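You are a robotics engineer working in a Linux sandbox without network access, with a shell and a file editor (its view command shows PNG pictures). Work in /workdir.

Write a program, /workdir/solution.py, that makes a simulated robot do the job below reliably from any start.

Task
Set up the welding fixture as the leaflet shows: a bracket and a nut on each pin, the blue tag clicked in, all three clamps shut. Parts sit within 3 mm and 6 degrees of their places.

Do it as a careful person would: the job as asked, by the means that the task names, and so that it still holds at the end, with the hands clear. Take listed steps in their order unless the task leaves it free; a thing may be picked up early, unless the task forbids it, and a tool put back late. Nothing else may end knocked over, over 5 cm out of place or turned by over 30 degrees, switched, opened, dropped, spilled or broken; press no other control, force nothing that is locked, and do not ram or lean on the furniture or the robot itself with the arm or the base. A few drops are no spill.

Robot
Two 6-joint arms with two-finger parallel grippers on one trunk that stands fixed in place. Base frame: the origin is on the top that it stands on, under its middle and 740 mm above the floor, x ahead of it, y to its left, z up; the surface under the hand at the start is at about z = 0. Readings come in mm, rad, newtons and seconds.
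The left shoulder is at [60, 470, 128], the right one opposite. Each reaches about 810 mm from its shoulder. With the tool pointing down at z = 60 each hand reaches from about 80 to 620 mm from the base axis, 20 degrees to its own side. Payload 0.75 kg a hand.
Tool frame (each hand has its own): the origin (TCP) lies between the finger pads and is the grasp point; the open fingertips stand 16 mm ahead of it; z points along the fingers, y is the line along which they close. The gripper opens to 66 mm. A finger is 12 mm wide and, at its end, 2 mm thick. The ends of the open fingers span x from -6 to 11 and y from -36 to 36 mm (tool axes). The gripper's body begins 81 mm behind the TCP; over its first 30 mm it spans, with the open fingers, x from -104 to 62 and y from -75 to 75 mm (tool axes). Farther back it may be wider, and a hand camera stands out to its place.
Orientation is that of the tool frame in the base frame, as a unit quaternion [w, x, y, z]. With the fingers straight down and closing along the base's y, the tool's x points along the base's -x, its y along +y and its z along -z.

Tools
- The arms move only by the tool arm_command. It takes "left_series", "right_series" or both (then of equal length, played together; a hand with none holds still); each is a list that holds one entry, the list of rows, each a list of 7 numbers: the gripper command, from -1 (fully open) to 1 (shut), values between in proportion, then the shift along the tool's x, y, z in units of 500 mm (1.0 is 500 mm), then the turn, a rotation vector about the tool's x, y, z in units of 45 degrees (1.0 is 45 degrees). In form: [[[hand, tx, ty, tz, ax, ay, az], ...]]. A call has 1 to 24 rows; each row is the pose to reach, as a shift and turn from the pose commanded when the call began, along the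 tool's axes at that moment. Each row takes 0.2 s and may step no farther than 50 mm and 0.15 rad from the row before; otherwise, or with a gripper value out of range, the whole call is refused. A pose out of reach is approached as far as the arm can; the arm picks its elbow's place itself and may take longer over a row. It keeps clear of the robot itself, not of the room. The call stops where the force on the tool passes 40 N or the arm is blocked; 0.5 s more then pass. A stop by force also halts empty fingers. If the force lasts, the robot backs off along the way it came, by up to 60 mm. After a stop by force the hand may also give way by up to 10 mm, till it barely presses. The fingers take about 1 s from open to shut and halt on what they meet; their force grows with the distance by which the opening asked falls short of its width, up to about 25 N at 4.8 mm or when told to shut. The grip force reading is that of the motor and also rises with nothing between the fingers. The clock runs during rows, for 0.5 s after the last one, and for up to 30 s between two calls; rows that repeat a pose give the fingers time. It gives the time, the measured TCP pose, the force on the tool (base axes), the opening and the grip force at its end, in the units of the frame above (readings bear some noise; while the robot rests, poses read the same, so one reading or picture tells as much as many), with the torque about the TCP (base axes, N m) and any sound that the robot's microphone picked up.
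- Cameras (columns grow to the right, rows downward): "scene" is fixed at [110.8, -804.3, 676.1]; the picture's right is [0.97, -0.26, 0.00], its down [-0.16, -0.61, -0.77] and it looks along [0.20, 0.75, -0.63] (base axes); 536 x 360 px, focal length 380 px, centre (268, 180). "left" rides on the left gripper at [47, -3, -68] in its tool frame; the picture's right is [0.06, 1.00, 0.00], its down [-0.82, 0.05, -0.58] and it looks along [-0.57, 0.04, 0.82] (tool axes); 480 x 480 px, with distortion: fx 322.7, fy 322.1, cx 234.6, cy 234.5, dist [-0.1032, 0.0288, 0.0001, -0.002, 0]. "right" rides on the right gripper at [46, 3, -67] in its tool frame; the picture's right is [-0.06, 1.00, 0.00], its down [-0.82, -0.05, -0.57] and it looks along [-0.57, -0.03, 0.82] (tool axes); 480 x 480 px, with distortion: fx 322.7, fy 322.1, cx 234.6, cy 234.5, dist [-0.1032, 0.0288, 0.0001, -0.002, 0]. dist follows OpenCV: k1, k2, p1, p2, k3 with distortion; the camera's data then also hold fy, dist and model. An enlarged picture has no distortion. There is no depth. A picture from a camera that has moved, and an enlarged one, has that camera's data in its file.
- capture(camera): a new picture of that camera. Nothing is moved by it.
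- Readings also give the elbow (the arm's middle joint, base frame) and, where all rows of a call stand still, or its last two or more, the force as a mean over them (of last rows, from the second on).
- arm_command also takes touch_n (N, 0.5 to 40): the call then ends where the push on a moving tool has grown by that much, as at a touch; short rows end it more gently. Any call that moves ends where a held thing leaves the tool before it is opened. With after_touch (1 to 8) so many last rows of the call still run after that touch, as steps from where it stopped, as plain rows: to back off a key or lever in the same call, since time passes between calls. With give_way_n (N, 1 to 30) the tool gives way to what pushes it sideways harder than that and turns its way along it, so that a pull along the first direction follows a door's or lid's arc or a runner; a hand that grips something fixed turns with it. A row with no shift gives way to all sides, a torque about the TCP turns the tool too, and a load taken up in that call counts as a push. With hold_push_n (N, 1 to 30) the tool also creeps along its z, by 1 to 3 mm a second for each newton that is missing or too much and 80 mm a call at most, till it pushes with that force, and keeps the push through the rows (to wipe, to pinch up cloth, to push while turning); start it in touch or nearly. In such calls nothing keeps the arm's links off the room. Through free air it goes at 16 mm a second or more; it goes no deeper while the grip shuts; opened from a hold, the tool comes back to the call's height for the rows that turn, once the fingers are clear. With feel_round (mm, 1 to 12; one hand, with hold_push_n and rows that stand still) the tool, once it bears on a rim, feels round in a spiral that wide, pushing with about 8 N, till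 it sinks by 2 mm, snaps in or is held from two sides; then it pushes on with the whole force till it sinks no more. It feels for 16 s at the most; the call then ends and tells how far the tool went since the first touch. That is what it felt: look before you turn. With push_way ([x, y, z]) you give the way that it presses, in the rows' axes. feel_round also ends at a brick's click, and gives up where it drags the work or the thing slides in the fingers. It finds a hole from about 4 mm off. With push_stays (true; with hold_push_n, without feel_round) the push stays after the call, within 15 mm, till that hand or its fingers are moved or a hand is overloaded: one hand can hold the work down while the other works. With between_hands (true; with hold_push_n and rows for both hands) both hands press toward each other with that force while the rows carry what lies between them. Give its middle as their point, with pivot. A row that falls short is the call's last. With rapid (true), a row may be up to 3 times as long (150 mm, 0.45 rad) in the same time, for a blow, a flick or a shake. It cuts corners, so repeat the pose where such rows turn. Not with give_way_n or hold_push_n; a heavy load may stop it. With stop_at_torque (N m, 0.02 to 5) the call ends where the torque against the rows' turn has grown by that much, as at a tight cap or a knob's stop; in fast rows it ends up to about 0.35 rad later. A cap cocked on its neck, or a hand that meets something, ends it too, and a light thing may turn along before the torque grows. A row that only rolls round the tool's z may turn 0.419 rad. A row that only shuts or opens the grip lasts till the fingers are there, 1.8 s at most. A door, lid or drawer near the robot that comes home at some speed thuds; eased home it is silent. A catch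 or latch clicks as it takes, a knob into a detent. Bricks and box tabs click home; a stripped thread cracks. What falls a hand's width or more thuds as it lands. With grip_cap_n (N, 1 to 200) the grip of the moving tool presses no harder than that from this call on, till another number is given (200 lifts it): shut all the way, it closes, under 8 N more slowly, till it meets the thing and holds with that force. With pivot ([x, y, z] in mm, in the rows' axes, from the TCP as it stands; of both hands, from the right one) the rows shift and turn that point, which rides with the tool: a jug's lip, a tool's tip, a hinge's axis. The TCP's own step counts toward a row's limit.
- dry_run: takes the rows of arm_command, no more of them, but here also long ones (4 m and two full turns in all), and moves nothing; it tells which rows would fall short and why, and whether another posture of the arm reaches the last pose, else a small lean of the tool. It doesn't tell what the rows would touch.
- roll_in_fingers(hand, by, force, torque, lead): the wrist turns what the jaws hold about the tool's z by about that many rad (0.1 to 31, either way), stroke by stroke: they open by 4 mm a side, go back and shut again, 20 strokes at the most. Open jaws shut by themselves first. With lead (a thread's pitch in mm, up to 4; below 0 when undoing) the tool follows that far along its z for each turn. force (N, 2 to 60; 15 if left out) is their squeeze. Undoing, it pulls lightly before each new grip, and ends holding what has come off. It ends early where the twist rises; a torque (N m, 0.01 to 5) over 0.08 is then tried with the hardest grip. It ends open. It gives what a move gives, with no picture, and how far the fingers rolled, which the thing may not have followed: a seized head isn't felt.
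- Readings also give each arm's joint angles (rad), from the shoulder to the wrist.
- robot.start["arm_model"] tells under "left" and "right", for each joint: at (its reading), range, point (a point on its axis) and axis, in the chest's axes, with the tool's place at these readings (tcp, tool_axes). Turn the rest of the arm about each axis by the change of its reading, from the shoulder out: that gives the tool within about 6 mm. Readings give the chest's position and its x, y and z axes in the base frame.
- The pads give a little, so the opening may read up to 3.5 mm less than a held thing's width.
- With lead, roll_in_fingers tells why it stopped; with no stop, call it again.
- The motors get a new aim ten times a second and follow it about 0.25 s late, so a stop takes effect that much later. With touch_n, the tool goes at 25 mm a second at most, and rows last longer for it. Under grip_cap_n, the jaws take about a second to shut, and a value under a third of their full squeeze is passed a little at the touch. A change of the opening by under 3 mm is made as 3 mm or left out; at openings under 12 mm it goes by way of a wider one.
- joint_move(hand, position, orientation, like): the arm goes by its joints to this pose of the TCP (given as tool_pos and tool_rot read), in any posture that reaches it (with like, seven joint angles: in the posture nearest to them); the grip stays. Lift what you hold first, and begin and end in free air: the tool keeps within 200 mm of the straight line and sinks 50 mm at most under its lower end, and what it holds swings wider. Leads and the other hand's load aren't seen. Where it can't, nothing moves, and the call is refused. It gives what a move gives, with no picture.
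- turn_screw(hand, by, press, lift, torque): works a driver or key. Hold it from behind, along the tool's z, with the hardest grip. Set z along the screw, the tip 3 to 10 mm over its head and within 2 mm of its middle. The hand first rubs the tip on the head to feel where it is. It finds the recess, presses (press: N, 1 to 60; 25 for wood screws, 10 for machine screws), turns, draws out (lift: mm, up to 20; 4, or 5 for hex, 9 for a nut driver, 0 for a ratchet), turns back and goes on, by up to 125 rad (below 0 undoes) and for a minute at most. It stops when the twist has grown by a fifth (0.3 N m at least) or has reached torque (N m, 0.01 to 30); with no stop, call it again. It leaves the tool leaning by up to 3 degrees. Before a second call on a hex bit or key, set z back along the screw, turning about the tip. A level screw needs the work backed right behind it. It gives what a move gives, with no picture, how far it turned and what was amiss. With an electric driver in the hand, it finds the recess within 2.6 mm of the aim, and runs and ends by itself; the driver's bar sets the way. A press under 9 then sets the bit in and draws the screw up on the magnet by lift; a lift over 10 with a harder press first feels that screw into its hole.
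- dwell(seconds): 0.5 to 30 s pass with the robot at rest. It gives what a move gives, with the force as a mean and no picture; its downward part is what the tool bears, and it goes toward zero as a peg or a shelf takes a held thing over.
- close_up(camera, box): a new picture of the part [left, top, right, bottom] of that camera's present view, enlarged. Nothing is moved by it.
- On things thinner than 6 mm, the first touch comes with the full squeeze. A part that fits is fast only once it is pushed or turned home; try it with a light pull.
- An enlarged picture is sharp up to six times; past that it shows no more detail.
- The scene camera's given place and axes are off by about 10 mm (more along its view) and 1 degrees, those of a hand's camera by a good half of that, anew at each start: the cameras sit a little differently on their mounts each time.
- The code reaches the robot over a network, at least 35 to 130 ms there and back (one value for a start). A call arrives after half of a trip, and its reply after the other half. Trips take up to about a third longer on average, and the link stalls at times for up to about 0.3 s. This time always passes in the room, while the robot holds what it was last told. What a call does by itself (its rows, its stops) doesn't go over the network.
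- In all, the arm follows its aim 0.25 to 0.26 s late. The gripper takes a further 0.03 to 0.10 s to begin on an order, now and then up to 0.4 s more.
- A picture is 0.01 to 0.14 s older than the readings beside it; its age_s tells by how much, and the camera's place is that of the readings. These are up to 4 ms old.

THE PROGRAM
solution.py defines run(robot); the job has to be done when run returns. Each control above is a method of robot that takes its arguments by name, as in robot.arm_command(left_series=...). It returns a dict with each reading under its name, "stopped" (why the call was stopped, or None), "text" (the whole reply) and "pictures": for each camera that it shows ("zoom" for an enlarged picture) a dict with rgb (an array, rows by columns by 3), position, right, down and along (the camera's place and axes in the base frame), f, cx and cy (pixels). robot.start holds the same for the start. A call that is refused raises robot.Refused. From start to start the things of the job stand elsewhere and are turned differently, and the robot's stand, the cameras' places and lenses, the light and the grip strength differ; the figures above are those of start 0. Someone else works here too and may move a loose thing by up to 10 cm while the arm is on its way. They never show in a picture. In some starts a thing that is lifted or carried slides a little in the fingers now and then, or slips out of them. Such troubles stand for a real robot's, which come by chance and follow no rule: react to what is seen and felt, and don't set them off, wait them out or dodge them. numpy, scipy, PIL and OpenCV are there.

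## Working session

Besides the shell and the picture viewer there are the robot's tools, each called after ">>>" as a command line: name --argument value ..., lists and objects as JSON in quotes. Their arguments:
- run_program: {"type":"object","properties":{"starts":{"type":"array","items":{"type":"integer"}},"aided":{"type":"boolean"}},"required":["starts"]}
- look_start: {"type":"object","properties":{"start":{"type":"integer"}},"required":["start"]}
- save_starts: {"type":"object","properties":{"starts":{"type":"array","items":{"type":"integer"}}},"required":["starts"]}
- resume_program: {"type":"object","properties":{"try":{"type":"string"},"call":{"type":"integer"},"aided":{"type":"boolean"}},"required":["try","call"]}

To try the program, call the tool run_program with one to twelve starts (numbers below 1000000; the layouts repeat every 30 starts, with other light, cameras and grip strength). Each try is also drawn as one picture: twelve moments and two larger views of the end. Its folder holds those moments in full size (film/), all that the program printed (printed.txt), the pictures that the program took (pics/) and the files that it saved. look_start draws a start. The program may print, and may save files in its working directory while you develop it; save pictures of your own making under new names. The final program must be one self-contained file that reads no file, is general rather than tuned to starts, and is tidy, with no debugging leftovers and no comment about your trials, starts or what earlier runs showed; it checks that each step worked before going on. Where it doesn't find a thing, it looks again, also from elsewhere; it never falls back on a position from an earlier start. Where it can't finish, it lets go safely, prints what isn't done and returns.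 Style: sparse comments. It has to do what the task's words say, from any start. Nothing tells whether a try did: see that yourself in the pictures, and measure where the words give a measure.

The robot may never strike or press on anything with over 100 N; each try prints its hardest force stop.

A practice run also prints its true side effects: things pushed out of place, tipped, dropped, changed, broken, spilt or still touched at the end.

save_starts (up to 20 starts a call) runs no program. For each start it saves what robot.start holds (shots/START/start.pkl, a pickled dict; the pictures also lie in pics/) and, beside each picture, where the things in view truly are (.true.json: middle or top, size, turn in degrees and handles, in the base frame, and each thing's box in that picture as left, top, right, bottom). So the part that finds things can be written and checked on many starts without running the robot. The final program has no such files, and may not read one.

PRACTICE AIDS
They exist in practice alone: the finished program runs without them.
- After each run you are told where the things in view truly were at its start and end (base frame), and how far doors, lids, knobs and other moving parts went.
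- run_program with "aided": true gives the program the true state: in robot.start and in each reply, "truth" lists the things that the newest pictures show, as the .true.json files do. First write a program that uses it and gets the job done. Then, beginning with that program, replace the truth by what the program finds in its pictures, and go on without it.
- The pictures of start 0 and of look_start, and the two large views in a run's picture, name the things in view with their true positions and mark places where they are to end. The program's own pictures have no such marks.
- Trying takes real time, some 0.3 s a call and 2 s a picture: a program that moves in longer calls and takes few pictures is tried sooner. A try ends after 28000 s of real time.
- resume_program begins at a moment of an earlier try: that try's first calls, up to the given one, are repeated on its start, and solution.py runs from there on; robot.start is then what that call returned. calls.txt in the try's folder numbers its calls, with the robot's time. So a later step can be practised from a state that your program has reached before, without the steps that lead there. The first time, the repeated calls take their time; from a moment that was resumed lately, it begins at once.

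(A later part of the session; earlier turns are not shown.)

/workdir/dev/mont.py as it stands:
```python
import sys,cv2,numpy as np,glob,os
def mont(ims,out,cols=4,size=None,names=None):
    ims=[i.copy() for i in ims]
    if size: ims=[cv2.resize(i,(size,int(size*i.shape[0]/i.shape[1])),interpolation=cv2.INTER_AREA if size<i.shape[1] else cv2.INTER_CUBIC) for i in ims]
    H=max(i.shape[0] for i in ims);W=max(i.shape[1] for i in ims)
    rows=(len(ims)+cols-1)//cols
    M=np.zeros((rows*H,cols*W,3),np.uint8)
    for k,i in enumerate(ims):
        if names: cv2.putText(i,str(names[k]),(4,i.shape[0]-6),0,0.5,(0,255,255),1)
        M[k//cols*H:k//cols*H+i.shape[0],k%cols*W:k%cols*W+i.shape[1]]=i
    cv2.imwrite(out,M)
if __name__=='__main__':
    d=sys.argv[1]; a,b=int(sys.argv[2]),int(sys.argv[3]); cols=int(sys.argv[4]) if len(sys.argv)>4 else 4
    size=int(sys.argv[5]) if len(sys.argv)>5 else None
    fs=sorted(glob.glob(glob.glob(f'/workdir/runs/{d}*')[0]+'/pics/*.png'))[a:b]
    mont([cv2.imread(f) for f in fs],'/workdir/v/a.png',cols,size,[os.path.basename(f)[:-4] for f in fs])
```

>>> run_program --starts '[0,2,6,8,9,10,11,12,13,14,15,16]'

```text
start 0: the program ran to its end; ended at 1166 s after 701 calls; force stops 0; side effects: none; picture: runs/041_start0/film.png
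truly, at the start (base frame, mm): copper electrode middle [330.0, -324.0, 15.0], turned 168.0 degrees; black locating pin middle [260.0, -212.0, 31.0], turned -85.0 degrees; white rest block middle [130.0, -66.0, 21.0], turned 174.0 degrees; weld nut middle [257.0, -176.0, 24.0], turned -85.0 degrees; copper electrode middle [506.0, -18.0, 15.0], turned -39.0 degrees; black locating pin middle [320.0, -206.0, 31.0], turned -85.0 degrees; white rest block middle [172.0, -178.0, 21.0], turned -83.0 degrees; bracket blank middle [349.0, 367.0, 17.0], turned -105.0 degrees; weld nut middle [316.0, -170.0, 24.0], turned -85.0 degrees; copper electrode middle [240.0, -444.0, 15.0], turned -102.0 degrees; black locating pin middle [380.0, -200.0, 31.0], turned -85.0 degrees; white rest block middle [484.0, -268.0, 21.0], turned 106.0 degrees; bracket blank middle [473.0, 296.0, 17.0], turned 103.0 degrees; weld nut middle [376.0, -165.0, 24.0], turned -85.0 degrees; blue data tag middle [442.0, -185.0, 13.0], turned 43.0 degrees; middle red clamp middle [454.0, 50.0, 79.0], turned to 90.0 degrees (shut 0.0, open 90.0)
truly, at the end (base frame, mm): black locating pin middle [295.0, -49.0, 35.0], turned -75.0 degrees; white rest block middle [370.0, 150.0, 29.0], turned 90.0 degrees; bracket blank middle [309.0, -50.0, 55.0], turned 180.0 degrees; weld nut middle [295.0, -48.0, 45.0], turned -90.0 degrees; black locating pin middle [295.0, 51.0, 35.0], turned -60.0 degrees; white rest block middle [370.0, 51.0, 29.0], turned 90.0 degrees; bracket blank middle [310.0, 149.0, 55.0], turned 180.0 degrees; weld nut middle [295.0, 52.0, 45.0], turned 151.0 degrees; black locating pin middle [296.0, 150.0, 35.0], turned -15.0 degrees; white rest block middle [370.0, -50.0, 29.0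], turned -90.0 degrees; bracket blank middle [310.0, 50.0, 55.0], turned -180.0 degrees; weld nut middle [296.0, 149.0, 45.0], turned -90.0 degrees; blue data tag middle [233.0, 0.0, 21.0], turned 73.0 degrees; pin and nut holder middle [318.0, -188.0, 13.0], turned -85.0 degrees; left red clamp middle [414.0, 150.0, 93.0], turned to -0.0 degrees (shut 0.0, open 90.0)
truly, parts that move: middle red clamp turns from 0 (shut) to 90 (open) degrees: 90 at the start, 90 to 90 on the way, 90 at the end; left red clamp turns from 0 (shut) to 90 (open) degrees: 90 at the start, -0 to 90 on the way, -0 at the end
701 The fixture is set up.

start 2: the program ran to its end; ended at 1241 s after 773 calls; force stops 1, the hardest at 40 N; side effects: none; picture: runs/041_start2/film.png
truly, at the start (base frame, mm): copper electrode middle [153.0, -367.0, 15.0], turned -147.0 degrees; black locating pin middle [249.0, -272.0, 31.0], turned -114.0 degrees; white rest block middle [542.0, -411.0, 21.0], turned 10.0 degrees; bracket blank middle [174.0, 325.0, 17.0], turned -101.0 degrees; weld nut middle [263.0, -239.0, 24.0], turned -114.0 degrees; copper electrode middle [266.0, -391.0, 15.0], turned 103.0 degrees; black locating pin middle [304.0, -296.0, 31.0], turned -114.0 degrees; white rest block middle [295.0, -495.0, 21.0], turned 36.0 degrees; bracket blank middle [276.0, 279.0, 17.0], turned -94.0 degrees; weld nut middle [318.0, -263.0, 24.0], turned -114.0 degrees; copper electrode middle [437.0, -257.0, 15.0], turned 67.0 degrees; black locating pin middle [359.0, -320.0, 31.0], turned -114.0 degrees; white rest block middle [153.0, -229.0, 21.0], turned -30.0 degrees; bracket blank middle [522.0, 298.0, 17.0], turned 160.0 degrees; weld nut middle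 [373.0, -287.0, 24.0], turned -114.0 degrees; blue data tag middle [342.0, -404.0, 13.0], turned -59.0 degrees
truly, at the end (base frame, mm): white rest block middle [371.0, -1.0, 29.0], turned -90.0 degrees; bracket blank middle [311.0, 100.0, 55.0], turned 179.0 degrees; weld nut middle [296.0, 101.0, 45.0], turned -90.0 degrees; black locating pin middle [295.0, 0.0, 35.0], turned -100.0 degrees; white rest block middle [370.0, -100.0, 29.0], turned -90.0 degrees; bracket blank middle [309.0, -100.0, 55.0], turned 179.0 degrees; weld nut middle [295.0, 1.0, 45.0], turned -90.0 degrees; black locating pin middle [294.0, -99.0, 35.0], turned -75.0 degrees; white rest block middle [369.0, 100.0, 29.0], turned 90.0 degrees; bracket blank middle [310.0, 1.0, 55.0], turned 180.0 degrees; weld nut middle [294.0, -99.0, 45.0], turned -90.0 degrees; blue data tag middle [233.0, -50.0, 21.0], turned -14.0 degrees; pin and nut holder middle [308.0, -282.0, 13.0], turned -113.0 degrees; right red clamp middle [414.0, -100.0, 93.0], turned to 0.0 degrees (shut 0.0, open 90.0); left red clamp middle [414.0, 100.0, 93.0], turned to 0.0 degrees (shut 0.0, open 90.0)
truly, parts that move: middle red clamp turns from 0 (shut) to 90 (open) degrees: 90 at the start, 0 to 90 on the way, 0 at the end; right red clamp turns from 0 (shut) to 90 (open) degrees: 90 at the start, -0 to 90 on the way, 0 at the end; left red clamp turns from 0 (shut) to 90 (open) degrees: 90 at the start, 0 to 90 on the way, 0 at the end
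471 trouble: the bracket is not in its place
773 The fixture is set up.

start 6: the program ran to its end; ended at 1182 s after 702 calls; force stops 0; side effects: none; picture: runs/041_start6/film.png
truly, at the start (base frame, mm): copper electrode middle [417.0, -314.0, 15.0], turned -112.0 degrees; white rest block middle [517.0, -199.0, 21.0], turned -20.0 degrees; bracket blank middle [185.0, 345.0, 17.0], turned 12.0 degrees; weld nut middle [193.0, -165.0, 24.0], turned -98.0 degrees; copper electrode middle [277.0, -473.0, 15.0], turned -159.0 degrees; black locating pin middle [248.0, -209.0, 31.0], turned -98.0 degrees; white rest block middle [47.0, -173.0, 21.0], turned -82.0 degrees; bracket blank middle [388.0, 481.0, 17.0], turned -135.0 degrees; weld nut middle [253.0, -173.0, 24.0], turned -98.0 degrees; copper electrode middle [324.0, -351.0, 15.0], turned 28.0 degrees; black locating pin middle [307.0, -217.0, 31.0], turned -98.0 degrees; white rest block middle [405.0, -220.0, 21.0], turned 117.0 degrees; bracket blank middle [444.0, 205.0, 17.0], turned 84.0 degrees; weld nut middle [312.0, -182.0, 24.0], turned -98.0 degrees; blue data tag middle [407.0, -150.0, 13.0], turned 83.0 degrees; middle red clamp middle [404.0, 50.0, 79.0], turned to 90.0 degrees (shut 0.0, open 90.0)
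truly, at the end (base frame, mm): black locating pin middle [245.0, 151.0, 35.0], turned -120.0 degrees; white rest block middle [320.0, 50.0, 29.0], turned 90.0 degrees; bracket blank middle [261.0, 49.0, 55.0], turned -180.0 degrees; weld nut middle [246.0, 150.0, 45.0], turned -30.0 degrees; black locating pin middle [246.0, 50.0, 35.0], turned 60.0 degrees; white rest block middle [321.0, 150.0, 29.0], turned -90.0 degrees; bracket blank middle [259.0, 150.0, 55.0], turned 180.0 degrees; weld nut middle [246.0, 50.0, 45.0], turned 30.0 degrees; black locating pin middle [245.0, -49.0, 35.0], turned -75.0 degrees; white rest block middle [320.0, -50.0, 29.0], turned 90.0 degrees; bracket blank middle [260.0, -50.0, 55.0], turned 179.0 degrees; weld nut middle [244.0, -48.0, 45.0], turned -90.0 degrees; blue data tag middle [183.0, 0.0, 21.0], turned 112.0 degrees; left red clamp middle [364.0, 150.0, 93.0], turned to -0.0 degrees (shut 0.0, open 90.0); pin and nut holder middle [248.0, -193.0, 13.0], turned -98.0 degrees; middle red clamp middle [364.0, 50.0, 93.0], turned to -0.0 degrees (shut 0.0, open 90.0)
truly, parts that move: middle red clamp turns from 0 (shut) to 90 (open) degrees: 90 at the start, -0 to 90 on the way, -0 at the end; right red clamp turns from 0 (shut) to 90 (open) degrees: 90 at the start, -0 to 90 on the way, -0 at the end; left red clamp turns from 0 (shut) to 90 (open) degrees: 90 at the start, -0 to 90 on the way, -0 at the end
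702 The fixture is set up.

start 8: the program ran to its end; ended at 1126 s after 953 calls; force stops 2, the hardest at 40 N; side effects: none; picture: runs/041_start8/film.png
truly, at the start (base frame, mm): copper electrode middle [396.0, -497.0, 15.0], turned 94.0 degrees; black locating pin middle [209.0, -343.0, 31.0], turned -98.0 degrees; white rest block middle [269.0, -447.0, 21.0], turned -147.0 degrees; bracket blank middle [225.0, 308.0, 17.0], turned -176.0 degrees; weld nut middle [215.0, -307.0, 24.0], turned -98.0 degrees; copper electrode middle [104.0, -222.0, 15.0], turned -36.0 degrees; black locating pin middle [269.0, -351.0, 31.0], turned -98.0 degrees; white rest block middle [566.0, -338.0, 21.0], turned 15.0 degrees; bracket blank middle [390.0, 141.0, 17.0], turned 21.0 degrees; weld nut middle [274.0, -316.0, 24.0], turned -98.0 degrees; copper electrode middle [128.0, -150.0, 15.0], turned 177.0 degrees; black locating pin middle [328.0, -360.0, 31.0], turned -98.0 degrees; white rest block middle [434.0, -348.0, 21.0], turned 36.0 degrees; bracket blank middle [107.0, 1.0, 17.0], turned 101.0 degrees; weld nut middle [333.0, -324.0, 24.0], turned -98.0 degrees; blue data tag middle [123.0, -312.0, 13.0], turned 32.0 degrees
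truly, at the end (base frame, mm): white rest block middle [370.0, -200.0, 29.0], turned -90.0 degrees; bracket blank middle [308.0, 0.0, 55.0], turned 180.0 degrees; weld nut middle [295.0, 0.0, 45.0], turned -89.0 degrees; copper electrode middle [295.0, -99.0, 23.0], turned -47.0 degrees; black locating pin middle [295.0, -99.0, 35.0], turned -62.0 degrees; white rest block middle [371.0, 0.0, 29.0], turned 90.0 degrees; bracket blank middle [309.0, -99.0, 55.0], turned 179.0 degrees; weld nut middle [296.0, -99.0, 45.0], turned -90.0 degrees; black locating pin middle [295.0, -199.0, 35.0], turned -74.0 degrees; bracket blank middle [309.0, -199.0, 55.0], turned 179.0 degrees; weld nut middle [296.0, -198.0, 45.0], turned -89.0 degrees; blue data tag middle [233.0, -150.0, 21.0], turned -13.0 degrees; pin and nut holder middle [269.0, -335.0, 13.0], turned -98.0 degrees; right red clamp middle [414.0, -200.0, 93.0], turned to 0.0 degrees (shut 0.0, open 90.0); middle red clamp middle [414.0, -100.0, 93.0], turned to -0.0 degrees (shut 0.0, open 90.0)
truly, parts that move: middle red clamp turns from 0 (shut) to 90 (open) degrees: 90 at the start, -0 to 90 on the way, -0 at the end; right red clamp turns from 0 (shut) to 90 (open) degrees: 90 at the start, -0 to 90 on the way, 0 at the end; left red clamp turns from 0 (shut) to 90 (open) degrees: 90 at the start, 90 to 90 on the way, 90 at the end
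290 trouble: stopped in row 8 (right hand): the held thing left the tool; the commanded pose is now the measured one
561 trouble: the block is not where it was
953 The fixture is set up.

start 9: the program ran to its end; ended at 810 s after 447 calls; force stops 0; side effects: none; picture: runs/041_start9/film.png
truly, at the start (base frame, mm): copper electrode middle [126.0, 28.0, 15.0], turned 87.0 degrees; black locating pin middle [287.0, -145.0, 31.0], turned -91.0 degrees; white rest block middle [71.0, -122.0, 21.0], turned 52.0 degrees; bracket blank middle [57.0, 264.0, 17.0], turned -111.0 degrees; weld nut middle [287.0, -109.0, 24.0], turned -91.0 degrees; copper electrode middle [403.0, -214.0, 15.0], turned -153.0 degrees; black locating pin middle [347.0, -146.0, 31.0], turned -91.0 degrees; white rest block middle [490.0, -264.0, 21.0], turned -16.0 degrees; bracket blank middle [316.0, 402.0, 17.0], turned -73.0 degrees; weld nut middle [347.0, -110.0, 24.0], turned -91.0 degrees; copper electrode middle [237.0, -352.0, 15.0], turned -84.0 degrees; black locating pin middle [407.0, -147.0, 31.0], turned -91.0 degrees; white rest block middle [313.0, -279.0, 21.0], turned 76.0 degrees; bracket blank middle [554.0, 337.0, 17.0], turned -15.0 degrees; weld nut middle [407.0, -111.0, 24.0], turned -91.0 degrees; pin and nut holder middle [347.0, -128.0, 13.0], turned -91.0 degrees
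truly, at the end (base frame, mm): copper electrode middle [295.0, 200.0, 23.0], turned 161.0 degrees; black locating pin middle [295.0, 199.0, 35.0], turned -31.0 degrees; white rest block middle [370.0, 201.0, 29.0], turned -90.0 degrees; bracket blank middle [57.0, 264.0, 17.0], turned -111.0 degrees; copper electrode middle [295.0, 101.0, 23.0], turned -123.0 degrees; black locating pin middle [295.0, 101.0, 35.0], turned -75.0 degrees; white rest block middle [135.0, -55.0, 21.0], turned -92.0 degrees; bracket blank middle [316.0, 402.0, 17.0], turned -73.0 degrees; copper electrode middle [295.0, 1.0, 23.0], turned -54.0 degrees; white rest block middle [313.0, -279.0, 21.0], turned 76.0 degrees; bracket blank middle [554.0, 337.0, 17.0], turned -15.0 degrees; blue data tag middle [233.0, 50.0, 21.0], turned 39.0 degrees; left red clamp middle [454.0, 200.0, 79.0], turned to 90.0 degrees (shut 0.0, open 90.0); pin and nut holder middle [347.0, -129.0, 13.0], turned -91.0 degrees; middle red clamp middle [454.0, 100.0, 79.0], turned to 90.0 degrees (shut 0.0, open 90.0)
truly, parts that move: left red clamp turns from 0 (shut) to 90 (open) degrees: 90 at the start, 90 to 90 on the way, 90 at the end; middle red clamp turns from 0 (shut) to 90 (open) degrees: 90 at the start, 90 to 90 on the way, 90 at the end; right red clamp turns from 0 (shut) to 90 (open) degrees: 90 at the start, 90 to 90 on the way, 90 at the end
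431 trouble: the block has slid too far in the fingers
432 trouble: a pose is out of reach
433 trouble: a pose is out of reach
435 trouble: a pose is out of reach
436 trouble: a pose is out of reach
437 trouble: a pose is out of reach
438 trouble: a pose is out of reach
439 trouble: a pose is out of reach
440 trouble: a pose is out of reach
440 Giving up: a pose is out of reach
441 trouble: a pose is out of reach
447 Not done: 2 x block into its place, 3 x bracket into its place, 3 x nut into its place, 3 x clamp shut

start 10: the program ran to its end; ended at 1310 s after 876 calls; force stops 10, the hardest at 40 N; side effects: none; picture: runs/041_start10/film.png
truly, at the start (base frame, mm): copper electrode middle [87.0, -75.0, 15.0], turned -171.0 degrees; black locating pin middle [249.0, -243.0, 31.0], turned -103.0 degrees; white rest block middle [95.0, -250.0, 21.0], turned 11.0 degrees; bracket blank middle [167.0, 311.0, 17.0], turned -107.0 degrees; weld nut middle [256.0, -208.0, 24.0], turned -103.0 degrees; copper electrode middle [524.0, -201.0, 15.0], turned 155.0 degrees; black locating pin middle [307.0, -256.0, 31.0], turned -103.0 degrees; white rest block middle [359.0, -511.0, 21.0], turned 49.0 degrees; bracket blank middle [289.0, 296.0, 17.0], turned -98.0 degrees; weld nut middle [315.0, -221.0, 24.0], turned -103.0 degrees; copper electrode middle [372.0, -377.0, 15.0], turned -92.0 degrees; black locating pin middle [366.0, -269.0, 31.0], turned -103.0 degrees; white rest block middle [555.0, -304.0, 21.0], turned 108.0 degrees; bracket blank middle [491.0, 349.0, 17.0], turned 135.0 degrees; weld nut middle [374.0, -234.0, 24.0], turned -103.0 degrees; blue data tag middle [497.0, 45.0, 13.0], turned 21.0 degrees
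truly, at the end (base frame, mm): white rest block middle [370.0, 1.0, 29.0], turned -90.0 degrees; bracket blank middle [309.0, 0.0, 55.0], turned 179.0 degrees; black locating pin middle [295.0, 1.0, 35.0], turned -90.0 degrees; white rest block middle [370.0, -100.0, 29.0], turned -90.0 degrees; bracket blank middle [309.0, -100.0, 55.0], turned 179.0 degrees; weld nut middle [294.0, 1.0, 45.0], turned -90.0 degrees; black locating pin middle [295.0, -100.0, 35.0], turned -57.0 degrees; white rest block middle [370.0, 100.0, 29.0], turned -90.0 degrees; bracket blank middle [309.0, 98.0, 55.0], turned -178.0 degrees; weld nut middle [295.0, -100.0, 45.0], turned -90.0 degrees; blue data tag middle [233.0, -50.0, 21.0], turned 126.0 degrees; pin and nut holder middle [310.0, -239.0, 13.0], turned -103.0 degrees; left red clamp middle [414.0, 100.0, 93.0], turned to -0.0 degrees (shut 0.0, open 90.0); right red clamp middle [414.0, -100.0, 93.0], turned to -0.0 degrees (shut 0.0, open 90.0)
truly, parts that move: right red clamp turns from 0 (shut) to 90 (open) degrees: 90 at the start, -0 to 90 on the way, -0 at the end; middle red clamp turns from 0 (shut) to 90 (open) degrees: 90 at the start, 0 to 90 on the way, 0 at the end; left red clamp turns from 0 (shut) to 90 (open) degrees: 90 at the start, -0 to 90 on the way, -0 at the end
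313 trouble: the block is not where it was
876 The fixture is set up.

start 11: the program ran to its end; ended at 1256 s after 721 calls; force stops 1, the hardest at 40 N; side effects: none; picture: runs/041_start11/film.png
truly, at the start (base frame, mm): copper electrode middle [425.0, -364.0, 15.0], turned -54.0 degrees; black locating pin middle [245.0, -148.0, 31.0], turned -90.0 degrees; white rest block middle [353.0, -353.0, 21.0], turned -50.0 degrees; bracket blank middle [62.0, 256.0, 17.0], turned -152.0 degrees; weld nut middle [245.0, -112.0, 24.0], turned -90.0 degrees; copper electrode middle [243.0, -303.0, 15.0], turned 108.0 degrees; black locating pin middle [305.0, -148.0, 31.0], turned -90.0 degrees; white rest block middle [288.0, -221.0, 21.0], turned 102.0 degrees; bracket blank middle [319.0, 371.0, 17.0], turned -84.0 degrees; weld nut middle [305.0, -112.0, 24.0], turned -90.0 degrees; copper electrode middle [496.0, -124.0, 15.0], turned 17.0 degrees; black locating pin middle [365.0, -148.0, 31.0], turned -90.0 degrees; white rest block middle [469.0, -268.0, 21.0], turned -8.0 degrees; bracket blank middle [483.0, 513.0, 17.0], turned -90.0 degrees; weld nut middle [365.0, -112.0, 24.0], turned -90.0 degrees; blue data tag middle [186.0, -173.0, 13.0], turned 109.0 degrees
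truly, at the end (base frame, mm): black locating pin middle [295.0, 1.0, 35.0], turned -90.0 degrees; white rest block middle [371.0, 1.0, 29.0], turned -90.0 degrees; bracket blank middle [309.0, 1.0, 55.0], turned -180.0 degrees; weld nut middle [297.0, 1.0, 45.0], turned -90.0 degrees; black locating pin middle [295.0, 101.0, 35.0], turned -76.0 degrees; white rest block middle [370.0, 200.0, 29.0], turned 90.0 degrees; bracket blank middle [309.0, 102.0, 55.0], turned 179.0 degrees; weld nut middle [294.0, 101.0, 45.0], turned -150.0 degrees; black locating pin middle [295.0, 200.0, 35.0], turned 59.0 degrees; white rest block middle [370.0, 101.0, 29.0], turned -90.0 degrees; bracket blank middle [310.0, 201.0, 55.0], turned 180.0 degrees; weld nut middle [296.0, 201.0, 45.0], turned -31.0 degrees; blue data tag middle [233.0, 50.0, 21.0], turned 109.0 degrees; left red clamp middle [414.0, 200.0, 93.0], turned to -0.0 degrees (shut 0.0, open 90.0); pin and nut holder middle [305.0, -130.0, 13.0], turned -90.0 degrees; middle red clamp middle [414.0, 100.0, 93.0], turned to -0.0 degrees (shut 0.0, open 90.0)
truly, parts that move: left red clamp turns from 0 (shut) to 90 (open) degrees: 90 at the start, -0 to 90 on the way, -0 at the end; middle red clamp turns from 0 (shut) to 90 (open) degrees: 90 at the start, -0 to 90 on the way, -0 at the end; right red clamp turns from 0 (shut) to 90 (open) degrees: 90 at the start, 0 to 90 on the way, 0.1 at the end
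168 trouble: the electrode is not where it was
295 trouble: the fingers did not get round the pin
721 The fixture is set up.

start 12: the program ran to its end; ended at 1146 s after 820 calls; force stops 1, the hardest at 40 N; side effects: none; picture: runs/041_start12/film.png
truly, at the start (base frame, mm): copper electrode middle [93.0, -170.0, 15.0], turned -56.0 degrees; black locating pin middle [283.0, -245.0, 31.0], turned -88.0 degrees; white rest block middle [461.0, -148.0, 21.0], turned -17.0 degrees; bracket blank middle [60.0, 276.0, 17.0], turned 157.0 degrees; weld nut middle [282.0, -209.0, 24.0], turned -88.0 degrees; copper electrode middle [133.0, -69.0, 15.0], turned -134.0 degrees; black locating pin middle [343.0, -243.0, 31.0], turned -88.0 degrees; white rest block middle [141.0, -294.0, 21.0], turned 23.0 degrees; bracket blank middle [208.0, 363.0, 17.0], turned -94.0 degrees; weld nut middle [342.0, -207.0, 24.0], turned -88.0 degrees; copper electrode middle [257.0, -308.0, 15.0], turned 33.0 degrees; black locating pin middle [403.0, -242.0, 31.0], turned -88.0 degrees; white rest block middle [613.0, -322.0, 21.0], turned 11.0 degrees; bracket blank middle [360.0, 406.0, 17.0], turned 71.0 degrees; weld nut middle [402.0, -206.0, 24.0], turned -88.0 degrees; blue data tag middle [157.0, 16.0, 13.0], turned -68.0 degrees
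truly, at the end (base frame, mm): black locating pin middle [295.0, -50.0, 35.0], turned -76.0 degrees; white rest block middle [370.0, 150.0, 29.0], turned 90.0 degrees; bracket blank middle [310.0, -50.0, 55.0], turned 180.0 degrees; weld nut middle [295.0, -50.0, 45.0], turned -90.0 degrees; black locating pin middle [296.0, 51.0, 35.0], turned -59.0 degrees; white rest block middle [370.0, 50.0, 29.0], turned -90.0 degrees; bracket blank middle [310.0, 50.0, 55.0], turned 180.0 degrees; weld nut middle [295.0, 52.0, 45.0], turned 150.0 degrees; black locating pin middle [295.0, 150.0, 35.0], turned -15.0 degrees; white rest block middle [370.0, -50.0, 29.0], turned 90.0 degrees; bracket blank middle [310.0, 150.0, 55.0], turned 180.0 degrees; weld nut middle [296.0, 149.0, 45.0], turned -90.0 degrees; blue data tag middle [233.0, 0.0, 21.0], turned -66.0 degrees; pin and nut holder middle [340.0, -227.0, 13.0], turned -88.0 degrees; left red clamp middle [414.0, 150.0, 93.0], turned to -0.0 degrees (shut 0.0, open 90.0)
truly, parts that move: left red clamp turns from 0 (shut) to 90 (open) degrees: -0 at the start, -0 to -0 on the way, -0 at the end
431 trouble: the block is not where it was
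820 The fixture is set up.

start 13: the program ran to its end; ended at 1324 s after 765 calls; force stops 1, the hardest at 40 N; side effects: none; picture: runs/041_start13/film.png
truly, at the start (base frame, mm): copper electrode middle [190.0, -55.0, 15.0], turned -102.0 degrees; black locating pin middle [251.0, -143.0, 31.0], turned -88.0 degrees; white rest block middle [458.0, -180.0, 21.0], turned -9.0 degrees; bracket blank middle [90.0, 230.0, 17.0], turned 41.0 degrees; weld nut middle [250.0, -107.0, 24.0], turned -88.0 degrees; copper electrode middle [345.0, -297.0, 15.0], turned -41.0 degrees; black locating pin middle [311.0, -140.0, 31.0], turned -88.0 degrees; white rest block middle [432.0, -301.0, 21.0], turned 12.0 degrees; bracket blank middle [265.0, 405.0, 17.0], turned -66.0 degrees; weld nut middle [310.0, -104.0, 24.0], turned -88.0 degrees; copper electrode middle [253.0, -351.0, 15.0], turned 173.0 degrees; black locating pin middle [371.0, -138.0, 31.0], turned -88.0 degrees; white rest block middle [147.0, -173.0, 21.0], turned 137.0 degrees; bracket blank middle [475.0, 423.0, 17.0], turned 111.0 degrees; weld nut middle [370.0, -102.0, 24.0], turned -88.0 degrees; blue data tag middle [292.0, -216.0, 13.0], turned -38.0 degrees
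truly, at the end (base frame, mm): black locating pin middle [295.0, 1.0, 35.0], turned -91.0 degrees; white rest block middle [370.0, 100.0, 29.0], turned -90.0 degrees; bracket blank middle [309.0, 2.0, 55.0], turned 180.0 degrees; weld nut middle [295.0, 2.0, 45.0], turned -91.0 degrees; white rest block middle [370.0, 1.0, 29.0], turned -90.0 degrees; bracket blank middle [311.0, 99.0, 55.0], turned 179.0 degrees; weld nut middle [297.0, 99.0, 45.0], turned -150.0 degrees; black locating pin middle [295.0, 200.0, 35.0], turned 43.0 degrees; white rest block middle [370.0, 200.0, 29.0], turned 90.0 degrees; bracket blank middle [310.0, 201.0, 55.0], turned -180.0 degrees; weld nut middle [295.0, 200.0, 45.0], turned -30.0 degrees; blue data tag middle [233.0, 50.0, 21.0], turned -8.0 degrees; left red clamp middle [414.0, 200.0, 93.0], turned to -0.0 degrees (shut 0.0, open 90.0); middle red clamp middle [414.0, 100.0, 93.0], turned to -0.0 degrees (shut 0.0, open 90.0); pin and nut holder middle [310.0, -123.0, 13.0], turned -88.0 degrees
truly, parts that move: left red clamp turns from 0 (shut) to 90 (open) degrees: -0 at the start, -0 to -0 on the way, -0 at the end; middle red clamp turns from 0 (shut) to 90 (open) degrees: -0 at the start, -0 to -0 on the way, -0 at the end
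375 trouble: the block is not where it was
420 trouble: the block has slid too far in the fingers
519 trouble: the bracket is not in the fingers
765 The fixture is set up.

start 14: the program ran to its end; ended at 1293 s after 787 calls; force stops 3, the hardest at 40 N; side effects: none; picture: runs/041_start14/film.png
truly, at the start (base frame, mm): copper electrode middle [206.0, -283.0, 15.0], turned 72.0 degrees; black locating pin middle [307.0, -245.0, 31.0], turned -105.0 degrees; white rest block middle [507.0, -359.0, 21.0], turned 91.0 degrees; bracket blank middle [181.0, 266.0, 17.0], turned -48.0 degrees; weld nut middle [316.0, -210.0, 24.0], turned -105.0 degrees; copper electrode middle [505.0, -188.0, 15.0], turned -15.0 degrees; black locating pin middle [365.0, -261.0, 31.0], turned -105.0 degrees; white rest block middle [381.0, -360.0, 21.0], turned -61.0 degrees; bracket blank middle [360.0, 301.0, 17.0], turned -77.0 degrees; weld nut middle [374.0, -226.0, 24.0], turned -105.0 degrees; black locating pin middle [423.0, -276.0, 31.0], turned -105.0 degrees; white rest block middle [108.0, -98.0, 21.0], turned 76.0 degrees; bracket blank middle [486.0, 200.0, 17.0], turned 88.0 degrees; weld nut middle [432.0, -242.0, 24.0], turned -105.0 degrees; blue data tag middle [624.0, -211.0, 13.0], turned -51.0 degrees; middle red clamp middle [454.0, 0.0, 79.0], turned to 90.0 degrees (shut 0.0, open 90.0)
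truly, at the end (base frame, mm): white rest block middle [370.0, 0.0, 29.0], turned -90.0 degrees; bracket blank middle [310.0, 0.0, 55.0], turned 180.0 degrees; black locating pin middle [296.0, 1.0, 35.0], turned -74.0 degrees; white rest block middle [370.0, -100.0, 29.0], turned -90.0 degrees; bracket blank middle [308.0, 99.0, 55.0], turned -178.0 degrees; weld nut middle [296.0, 1.0, 45.0], turned -90.0 degrees; black locating pin middle [295.0, -99.0, 35.0], turned -75.0 degrees; white rest block middle [370.0, 100.0, 29.0], turned 90.0 degrees; bracket blank middle [309.0, -99.0, 55.0], turned 180.0 degrees; weld nut middle [295.0, -98.0, 45.0], turned -90.0 degrees; blue data tag middle [233.0, -50.0, 21.0], turned -5.0 degrees; pin and nut holder middle [367.0, -245.0, 13.0], turned -105.0 degrees; left red clamp middle [414.0, 100.0, 93.0], turned to -0.0 degrees (shut 0.0, open 90.0); right red clamp middle [414.0, -100.0, 93.0], turned to 0.0 degrees (shut 0.0, open 90.0)
truly, parts that move: middle red clamp turns from 0 (shut) to 90 (open) degrees: 90 at the start, 0 to 90 on the way, 0 at the end; right red clamp turns from 0 (shut) to 90 (open) degrees: 90 at the start, -0 to 90 on the way, 0 at the end; left red clamp turns from 0 (shut) to 90 (open) degrees: 90 at the start, -0 to 90 on the way, -0 at the end
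399 trouble: the fingers did not get round the block
707 trouble: the fingers did not get round a clamp's handle
787 The fixture is set up.

start 15: the program ran to its end; ended at 1272 s after 1065 calls; force stops 1, the hardest at 40 N; side effects: none; picture: runs/041_start15/film.png
truly, at the start (base frame, mm): copper electrode middle [137.0, -191.0, 15.0], turned 147.0 degrees; black locating pin middle [243.0, -247.0, 31.0], turned -83.0 degrees; white rest block middle [223.0, -422.0, 21.0], turned -1.0 degrees; bracket blank middle [90.0, 280.0, 17.0], turned -139.0 degrees; weld nut middle [239.0, -211.0, 24.0], turned -83.0 degrees; copper electrode middle [435.0, -251.0, 15.0], turned 12.0 degrees; black locating pin middle [302.0, -240.0, 31.0], turned -83.0 degrees; white rest block middle [585.0, -334.0, 21.0], turned -2.0 degrees; bracket blank middle [327.0, 290.0, 17.0], turned -88.0 degrees; weld nut middle [298.0, -204.0, 24.0], turned -83.0 degrees; copper electrode middle [165.0, -359.0, 15.0], turned 32.0 degrees; black locating pin middle [362.0, -232.0, 31.0], turned -83.0 degrees; white rest block middle [376.0, -360.0, 21.0], turned -69.0 degrees; bracket blank middle [480.0, 365.0, 17.0], turned -173.0 degrees; weld nut middle [358.0, -197.0, 24.0], turned -83.0 degrees; blue data tag middle [493.0, -66.0, 13.0], turned -129.0 degrees
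truly, at the end (base frame, mm): black locating pin middle [295.0, -99.0, 35.0], turned -75.0 degrees; white rest block middle [370.0, -101.0, 29.0], turned -90.0 degrees; bracket blank middle [88.0, 282.0, 17.0], turned -138.0 degrees; weld nut middle [295.0, -100.0, 42.0], turned -90.0 degrees; black locating pin middle [295.0, 0.0, 35.0], turned -60.0 degrees; white rest block middle [370.0, 101.0, 29.0], turned 90.0 degrees; bracket blank middle [309.0, -1.0, 55.0], turned -180.0 degrees; weld nut middle [294.0, -1.0, 45.0], turned -89.0 degrees; copper electrode middle [295.0, -100.0, 23.0], turned 17.0 degrees; white rest block middle [370.0, 0.0, 29.0], turned 90.0 degrees; bracket blank middle [308.0, 101.0, 55.0], turned -179.0 degrees; blue data tag middle [233.0, -50.0, 21.0], turned -124.0 degrees; pin and nut holder middle [300.0, -222.0, 13.0], turned -83.0 degrees; right red clamp middle [414.0, -100.0, 93.0], turned to -0.0 degrees (shut 0.0, open 90.0); left red clamp middle [414.0, 100.0, 93.0], turned to -0.0 degrees (shut 0.0, open 90.0)
truly, parts that move: left red clamp turns from 0 (shut) to 90 (open) degrees: 90 at the start, -0 to 90 on the way, -0 at the end; middle red clamp turns from 0 (shut) to 90 (open) degrees: 90 at the start, 90 to 90 on the way, 90 at the end; right red clamp turns from 0 (shut) to 90 (open) degrees: 90 at the start, -0 to 90 on the way, -0 at the end
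435 trouble: stopped in row 7 (right hand): the held thing left the tool; the commanded pose is now the measured one
676 trouble: the bracket is not in the fingers
757 trouble: the bracket is not in the fingers
841 trouble: the bracket is not in the fingers
844 trouble: SKIP bracket
1065 The fixture is set up.

start 16: the program ran to its end; ended at 1311 s after 846 calls; force stops 4, the hardest at 40 N; side effects: none; picture: runs/041_start16/film.png
truly, at the start (base frame, mm): copper electrode middle [385.0, -113.0, 15.0], turned 2.0 degrees; black locating pin middle [186.0, -160.0, 31.0], turned -91.0 degrees; white rest block middle [130.0, -214.0, 21.0], turned 4.0 degrees; bracket blank middle [222.0, 470.0, 17.0], turned 74.0 degrees; weld nut middle [187.0, -124.0, 24.0], turned -91.0 degrees; copper electrode middle [550.0, -226.0, 15.0], turned -108.0 degrees; black locating pin middle [246.0, -161.0, 31.0], turned -91.0 degrees; white rest block middle [398.0, -189.0, 21.0], turned 16.0 degrees; bracket blank middle [337.0, 420.0, 17.0], turned -89.0 degrees; weld nut middle [247.0, -125.0, 24.0], turned -91.0 degrees; copper electrode middle [134.0, 11.0, 15.0], turned 180.0 degrees; black locating pin middle [306.0, -162.0, 31.0], turned -91.0 degrees; white rest block middle [264.0, -371.0, 21.0], turned -161.0 degrees; bracket blank middle [482.0, 495.0, 17.0], turned 122.0 degrees; weld nut middle [307.0, -126.0, 24.0], turned -91.0 degrees; blue data tag middle [418.0, -362.0, 13.0], turned 84.0 degrees
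truly, at the end (base frame, mm): black locating pin middle [295.0, 199.0, 35.0], turned -32.0 degrees; white rest block middle [370.0, 100.0, 29.0], turned -90.0 degrees; bracket blank middle [310.0, 101.0, 55.0], turned 179.0 degrees; weld nut middle [296.0, 199.0, 45.0], turned -90.0 degrees; black locating pin middle [295.0, 101.0, 35.0], turned -74.0 degrees; white rest block middle [370.0, 200.0, 29.0], turned 90.0 degrees; bracket blank middle [310.0, 2.0, 55.0], turned 180.0 degrees; weld nut middle [296.0, 102.0, 45.0], turned -151.0 degrees; black locating pin middle [295.0, 1.0, 35.0], turned -90.0 degrees; white rest block middle [370.0, 0.0, 29.0], turned 90.0 degrees; bracket blank middle [311.0, 199.0, 55.0], turned -180.0 degrees; weld nut middle [295.0, 2.0, 45.0], turned -90.0 degrees; blue data tag middle [233.0, 50.0, 21.0], turned 144.0 degrees; left red clamp middle [414.0, 200.0, 93.0], turned to -0.0 degrees (shut 0.0, open 90.0); pin and nut holder middle [245.0, -145.0, 13.0], turned -92.0 degrees; middle red clamp middle [414.0, 100.0, 93.0], turned to -0.0 degrees (shut 0.0, open 90.0)
truly, parts that move: right red clamp turns from 0 (shut) to 90 (open) degrees: 90 at the start, 0 to 90 on the way, 0.1 at the end; middle red clamp turns from 0 (shut) to 90 (open) degrees: 90 at the start, -0 to 90 on the way, -0 at the end; left red clamp turns from 0 (shut) to 90 (open) degrees: 90 at the start, -0 to 90 on the way, -0 at the end
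373 trouble: the block is not where it was
846 The fixture is set up.
```

```bash
cd /workdir/runs; for s in 0 8; do grep -A200 " shut " 041_start$s/trace.txt | grep "shut\|lever\|grip\|heard\|land\|trouble" | cut -c1-170; done; ls 041_start0 041_start0/film | grep -v "^tr_\|^ck_"
```

```text
636 shut right [0.2 0.1 -1.0] 0.1836959467513103 0.1911391534802808
640   land [-0.0 -0.5 0.1] [1.1 1.6 3.6]
641   grip 18.3
649   swing 80.0 81.107929211925 61.12626968911387 0.44298528633132706 [10.4 12.2 0.6] 18.3 ['heard: click'] None
655   lever 90.0 0.8648648648648649
655 #130 lever  r [0.0 0.0 0.0 0.0 -5.7 0.0] 0 0.00 None x1.0
655 shut left [0.2 -0.1 -1.0] 0.17349773992796108 0.17072849181734406
660   land [-0.4 -0.4 2.6] [2.2 -2.6 4.2]
661   land [-0.4 -0.0 2.1] [2.8 -2.7 3.9]
662   land [-0.4 -0.4 -0.5] [-0.2 0.0 2.5]
663   grip 18.6
671   swing 80.0 80.37845182890527 62.00468981632709 -0.32936264618263444 [10.4 -12.9 0.8] 18.3 ['heard: click'] None
678   lever 95.0 0.8773584905660378
678 #131 lever  l [0.0 0.0 0.0 0.0 -10.7 0.0] 0 0.00 None x1.0
678 shut left [0.0 0.0 -1.0] 0.03183588255692393 0.03714247894155648
682   land [-0.3 0.7 -0.3] [2.4 -1.8 3.5]
683   grip 17.7
692   swing 90.0 84.48057800285655 63.91720206838844 0.37059787471416505 [18.1 -13.3 2.2] 17.7 ['heard: click'] None
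699   lever 93.0 0.6981132075471698
699 #132 lever  l [0.0 0.0 0.0 0.0 -8.7 0.0] 0 0.00 None x1.0
875 shut right [0.0 0.0 -1.0] 0.03216485980332562 0.03749940041274158
879   land [0.7 -0.2 0.6] [1.9 1.2 3.7]
880   grip 17.8
889   swing 90.0 83.59269624246762 63.34748136763105 -0.336991715549505 [20.1 11.4 3.0] 17.8 ['heard: click'] None
895   lever 93.0 0.7934782608695652
895 #133 lever  r [0.0 0.0 0.0 0.0 -8.7 0.0] 0 0.00 None x1.0
895 shut right [0.0 0.0 -1.0] 0.0927908184806508 0.035926545629265
898   land [-1.3 0.9 -4.3] [-10.8 -8.9 -0.6]
899   land [-0.4 0.4 -2.8] [6.0 5.7 2.8]
900   land [0.2 1.3 1.5] [-5.4 -4.0 0.8]
901   grip 17.8
910   swing 90.0 85.43424736691375 66.26735973749555 -0.26662853104560963 [20.1 17.6 3.0] 18.0 ['heard: click'] None
916   lever 90.0 0.8804347826086957
916 #134 lever  r [0.0 0.0 0.0 0.0 -5.7 0.0] 0 0.00 None x1.0
916 shut right [0.2 0.3 -0.9] 0.3577693488298175 0.4050777943221636
919   land [0.3 1.1 -0.8] [1.3 0.9 3.1]
920   grip 19.2
930   lever 4.000000000000001 0.839622641509434
930 #135 lever  r [0.0 0.0 0.0 0.0 -1.0 0.0] 0 0.00 None x1.0
930 shut right [0.2 0.3 -0.9] 0.3577693488298175 0.4050777943221636
933   land [0.9 2.4 -0.1] [2.3 2.2 3.7]
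934   land [-1.5 0.2 1.4] [0.5 0.5 2.8]
935   land [0.1 1.1 -0.3] [1.8 2.0 3.7]
936   grip 19.2
944   swing 80.0 77.87139525809768 48.47518485251748 2.2379675253694367 [19.1 28.0 -4.8] 18.8 ['heard: click'] None
951   lever 90.0 0.93
951 #136 lever  r [0.0 0.0 0.0 0.0 -5.7 0.0] 0 0.00 None x1.0
041_start0:
calls.txt
film
film.png
log.pkl
pics
printed.txt
solution.py
trace.txt

041_start0/film:
00_0s.png
01_40s.png
02_82s.png
03_141s.png
04_199s.png
05_281s.png
06_390s.png
07_543s.png
08_707s.png
09_874s.png
10_1027s.png
11_1166s.png
```

View /workdir/runs/041_start0/film.png

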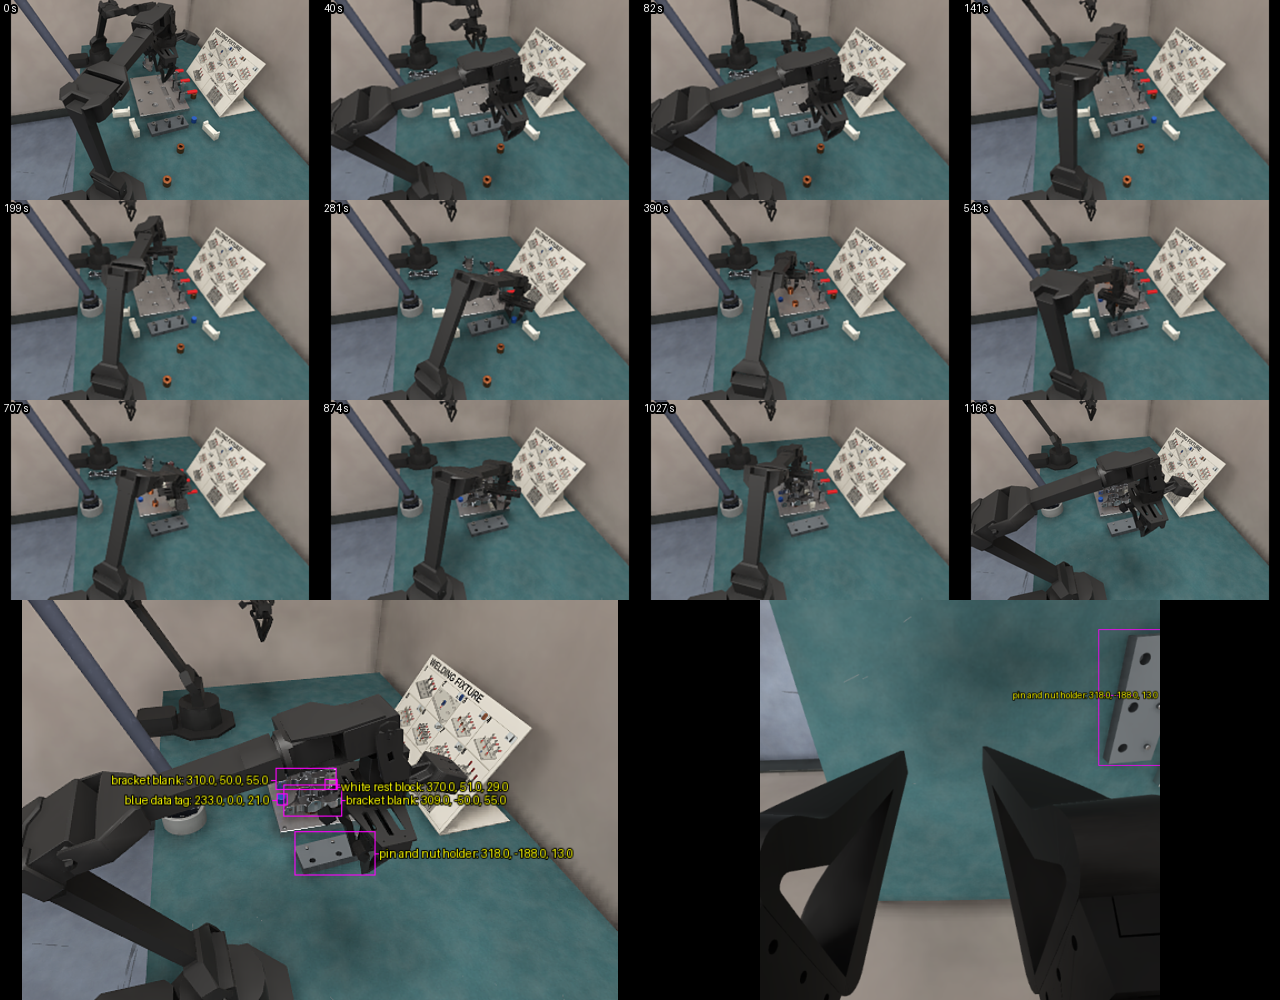

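```bash
cd /workdir/dev; python3 -c "
from h import *
ims=[]
for s in (0,8,15):
    fs=sorted(glob.glob(f'/workdir/runs/041_start{s}/tr_*.jpg'))[-2:];ims+=[cv2.imread(f) for f in fs]
mont(ims[::2]+ims[1::2],'/workdir/v/a.png',3,400)
"; cd ../runs; grep -A14 "^920" 041_start8/trace.txt | cut -c1-200 | grep -v ckpt
```

```text
920   grip 19.2
921   swing 10.0 -1.4394900631577385 61.650386535683005 0.04622309675321934 [23.2 26.4 -4.2] 19.5 [] None
922   swing 20.0 8.706528062312195 59.637191062860175 0.559965367704002 [-10.9 -9.9 1.1] 18.2 [] stopped in row 3 (right hand): the force on the tool passed its limit at 40 N (the readings are from af
930   lever 4.000000000000001 0.839622641509434
930 #135 lever  r [0.0 0.0 0.0 0.0 -1.0 0.0] 0 0.00 None x1.0
930 shut right [0.2 0.3 -0.9] 0.3577693488298175 0.4050777943221636
933   land [0.9 2.4 -0.1] [2.3 2.2 3.7]
934   land [-1.5 0.2 1.4] [0.5 0.5 2.8]
935   land [0.1 1.1 -0.3] [1.8 2.0 3.7]
936   grip 19.2
937   swing 10.0 -2.0109761200400746 61.71729461509626 -0.10426722008015266 [18.7 21.7 -5.2] 19.5 [] None
938   swing 20.0 1.227512743039473 61.40544353974473 -0.026243967981288918 [21.1 24.4 -8.1] 19.8 [] None
939   swing 29.999999999999996 23.944907570803117 57.846394121586904 1.6412331694991058 [18.2 21.9 -1.9] 18.2 [] None
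```

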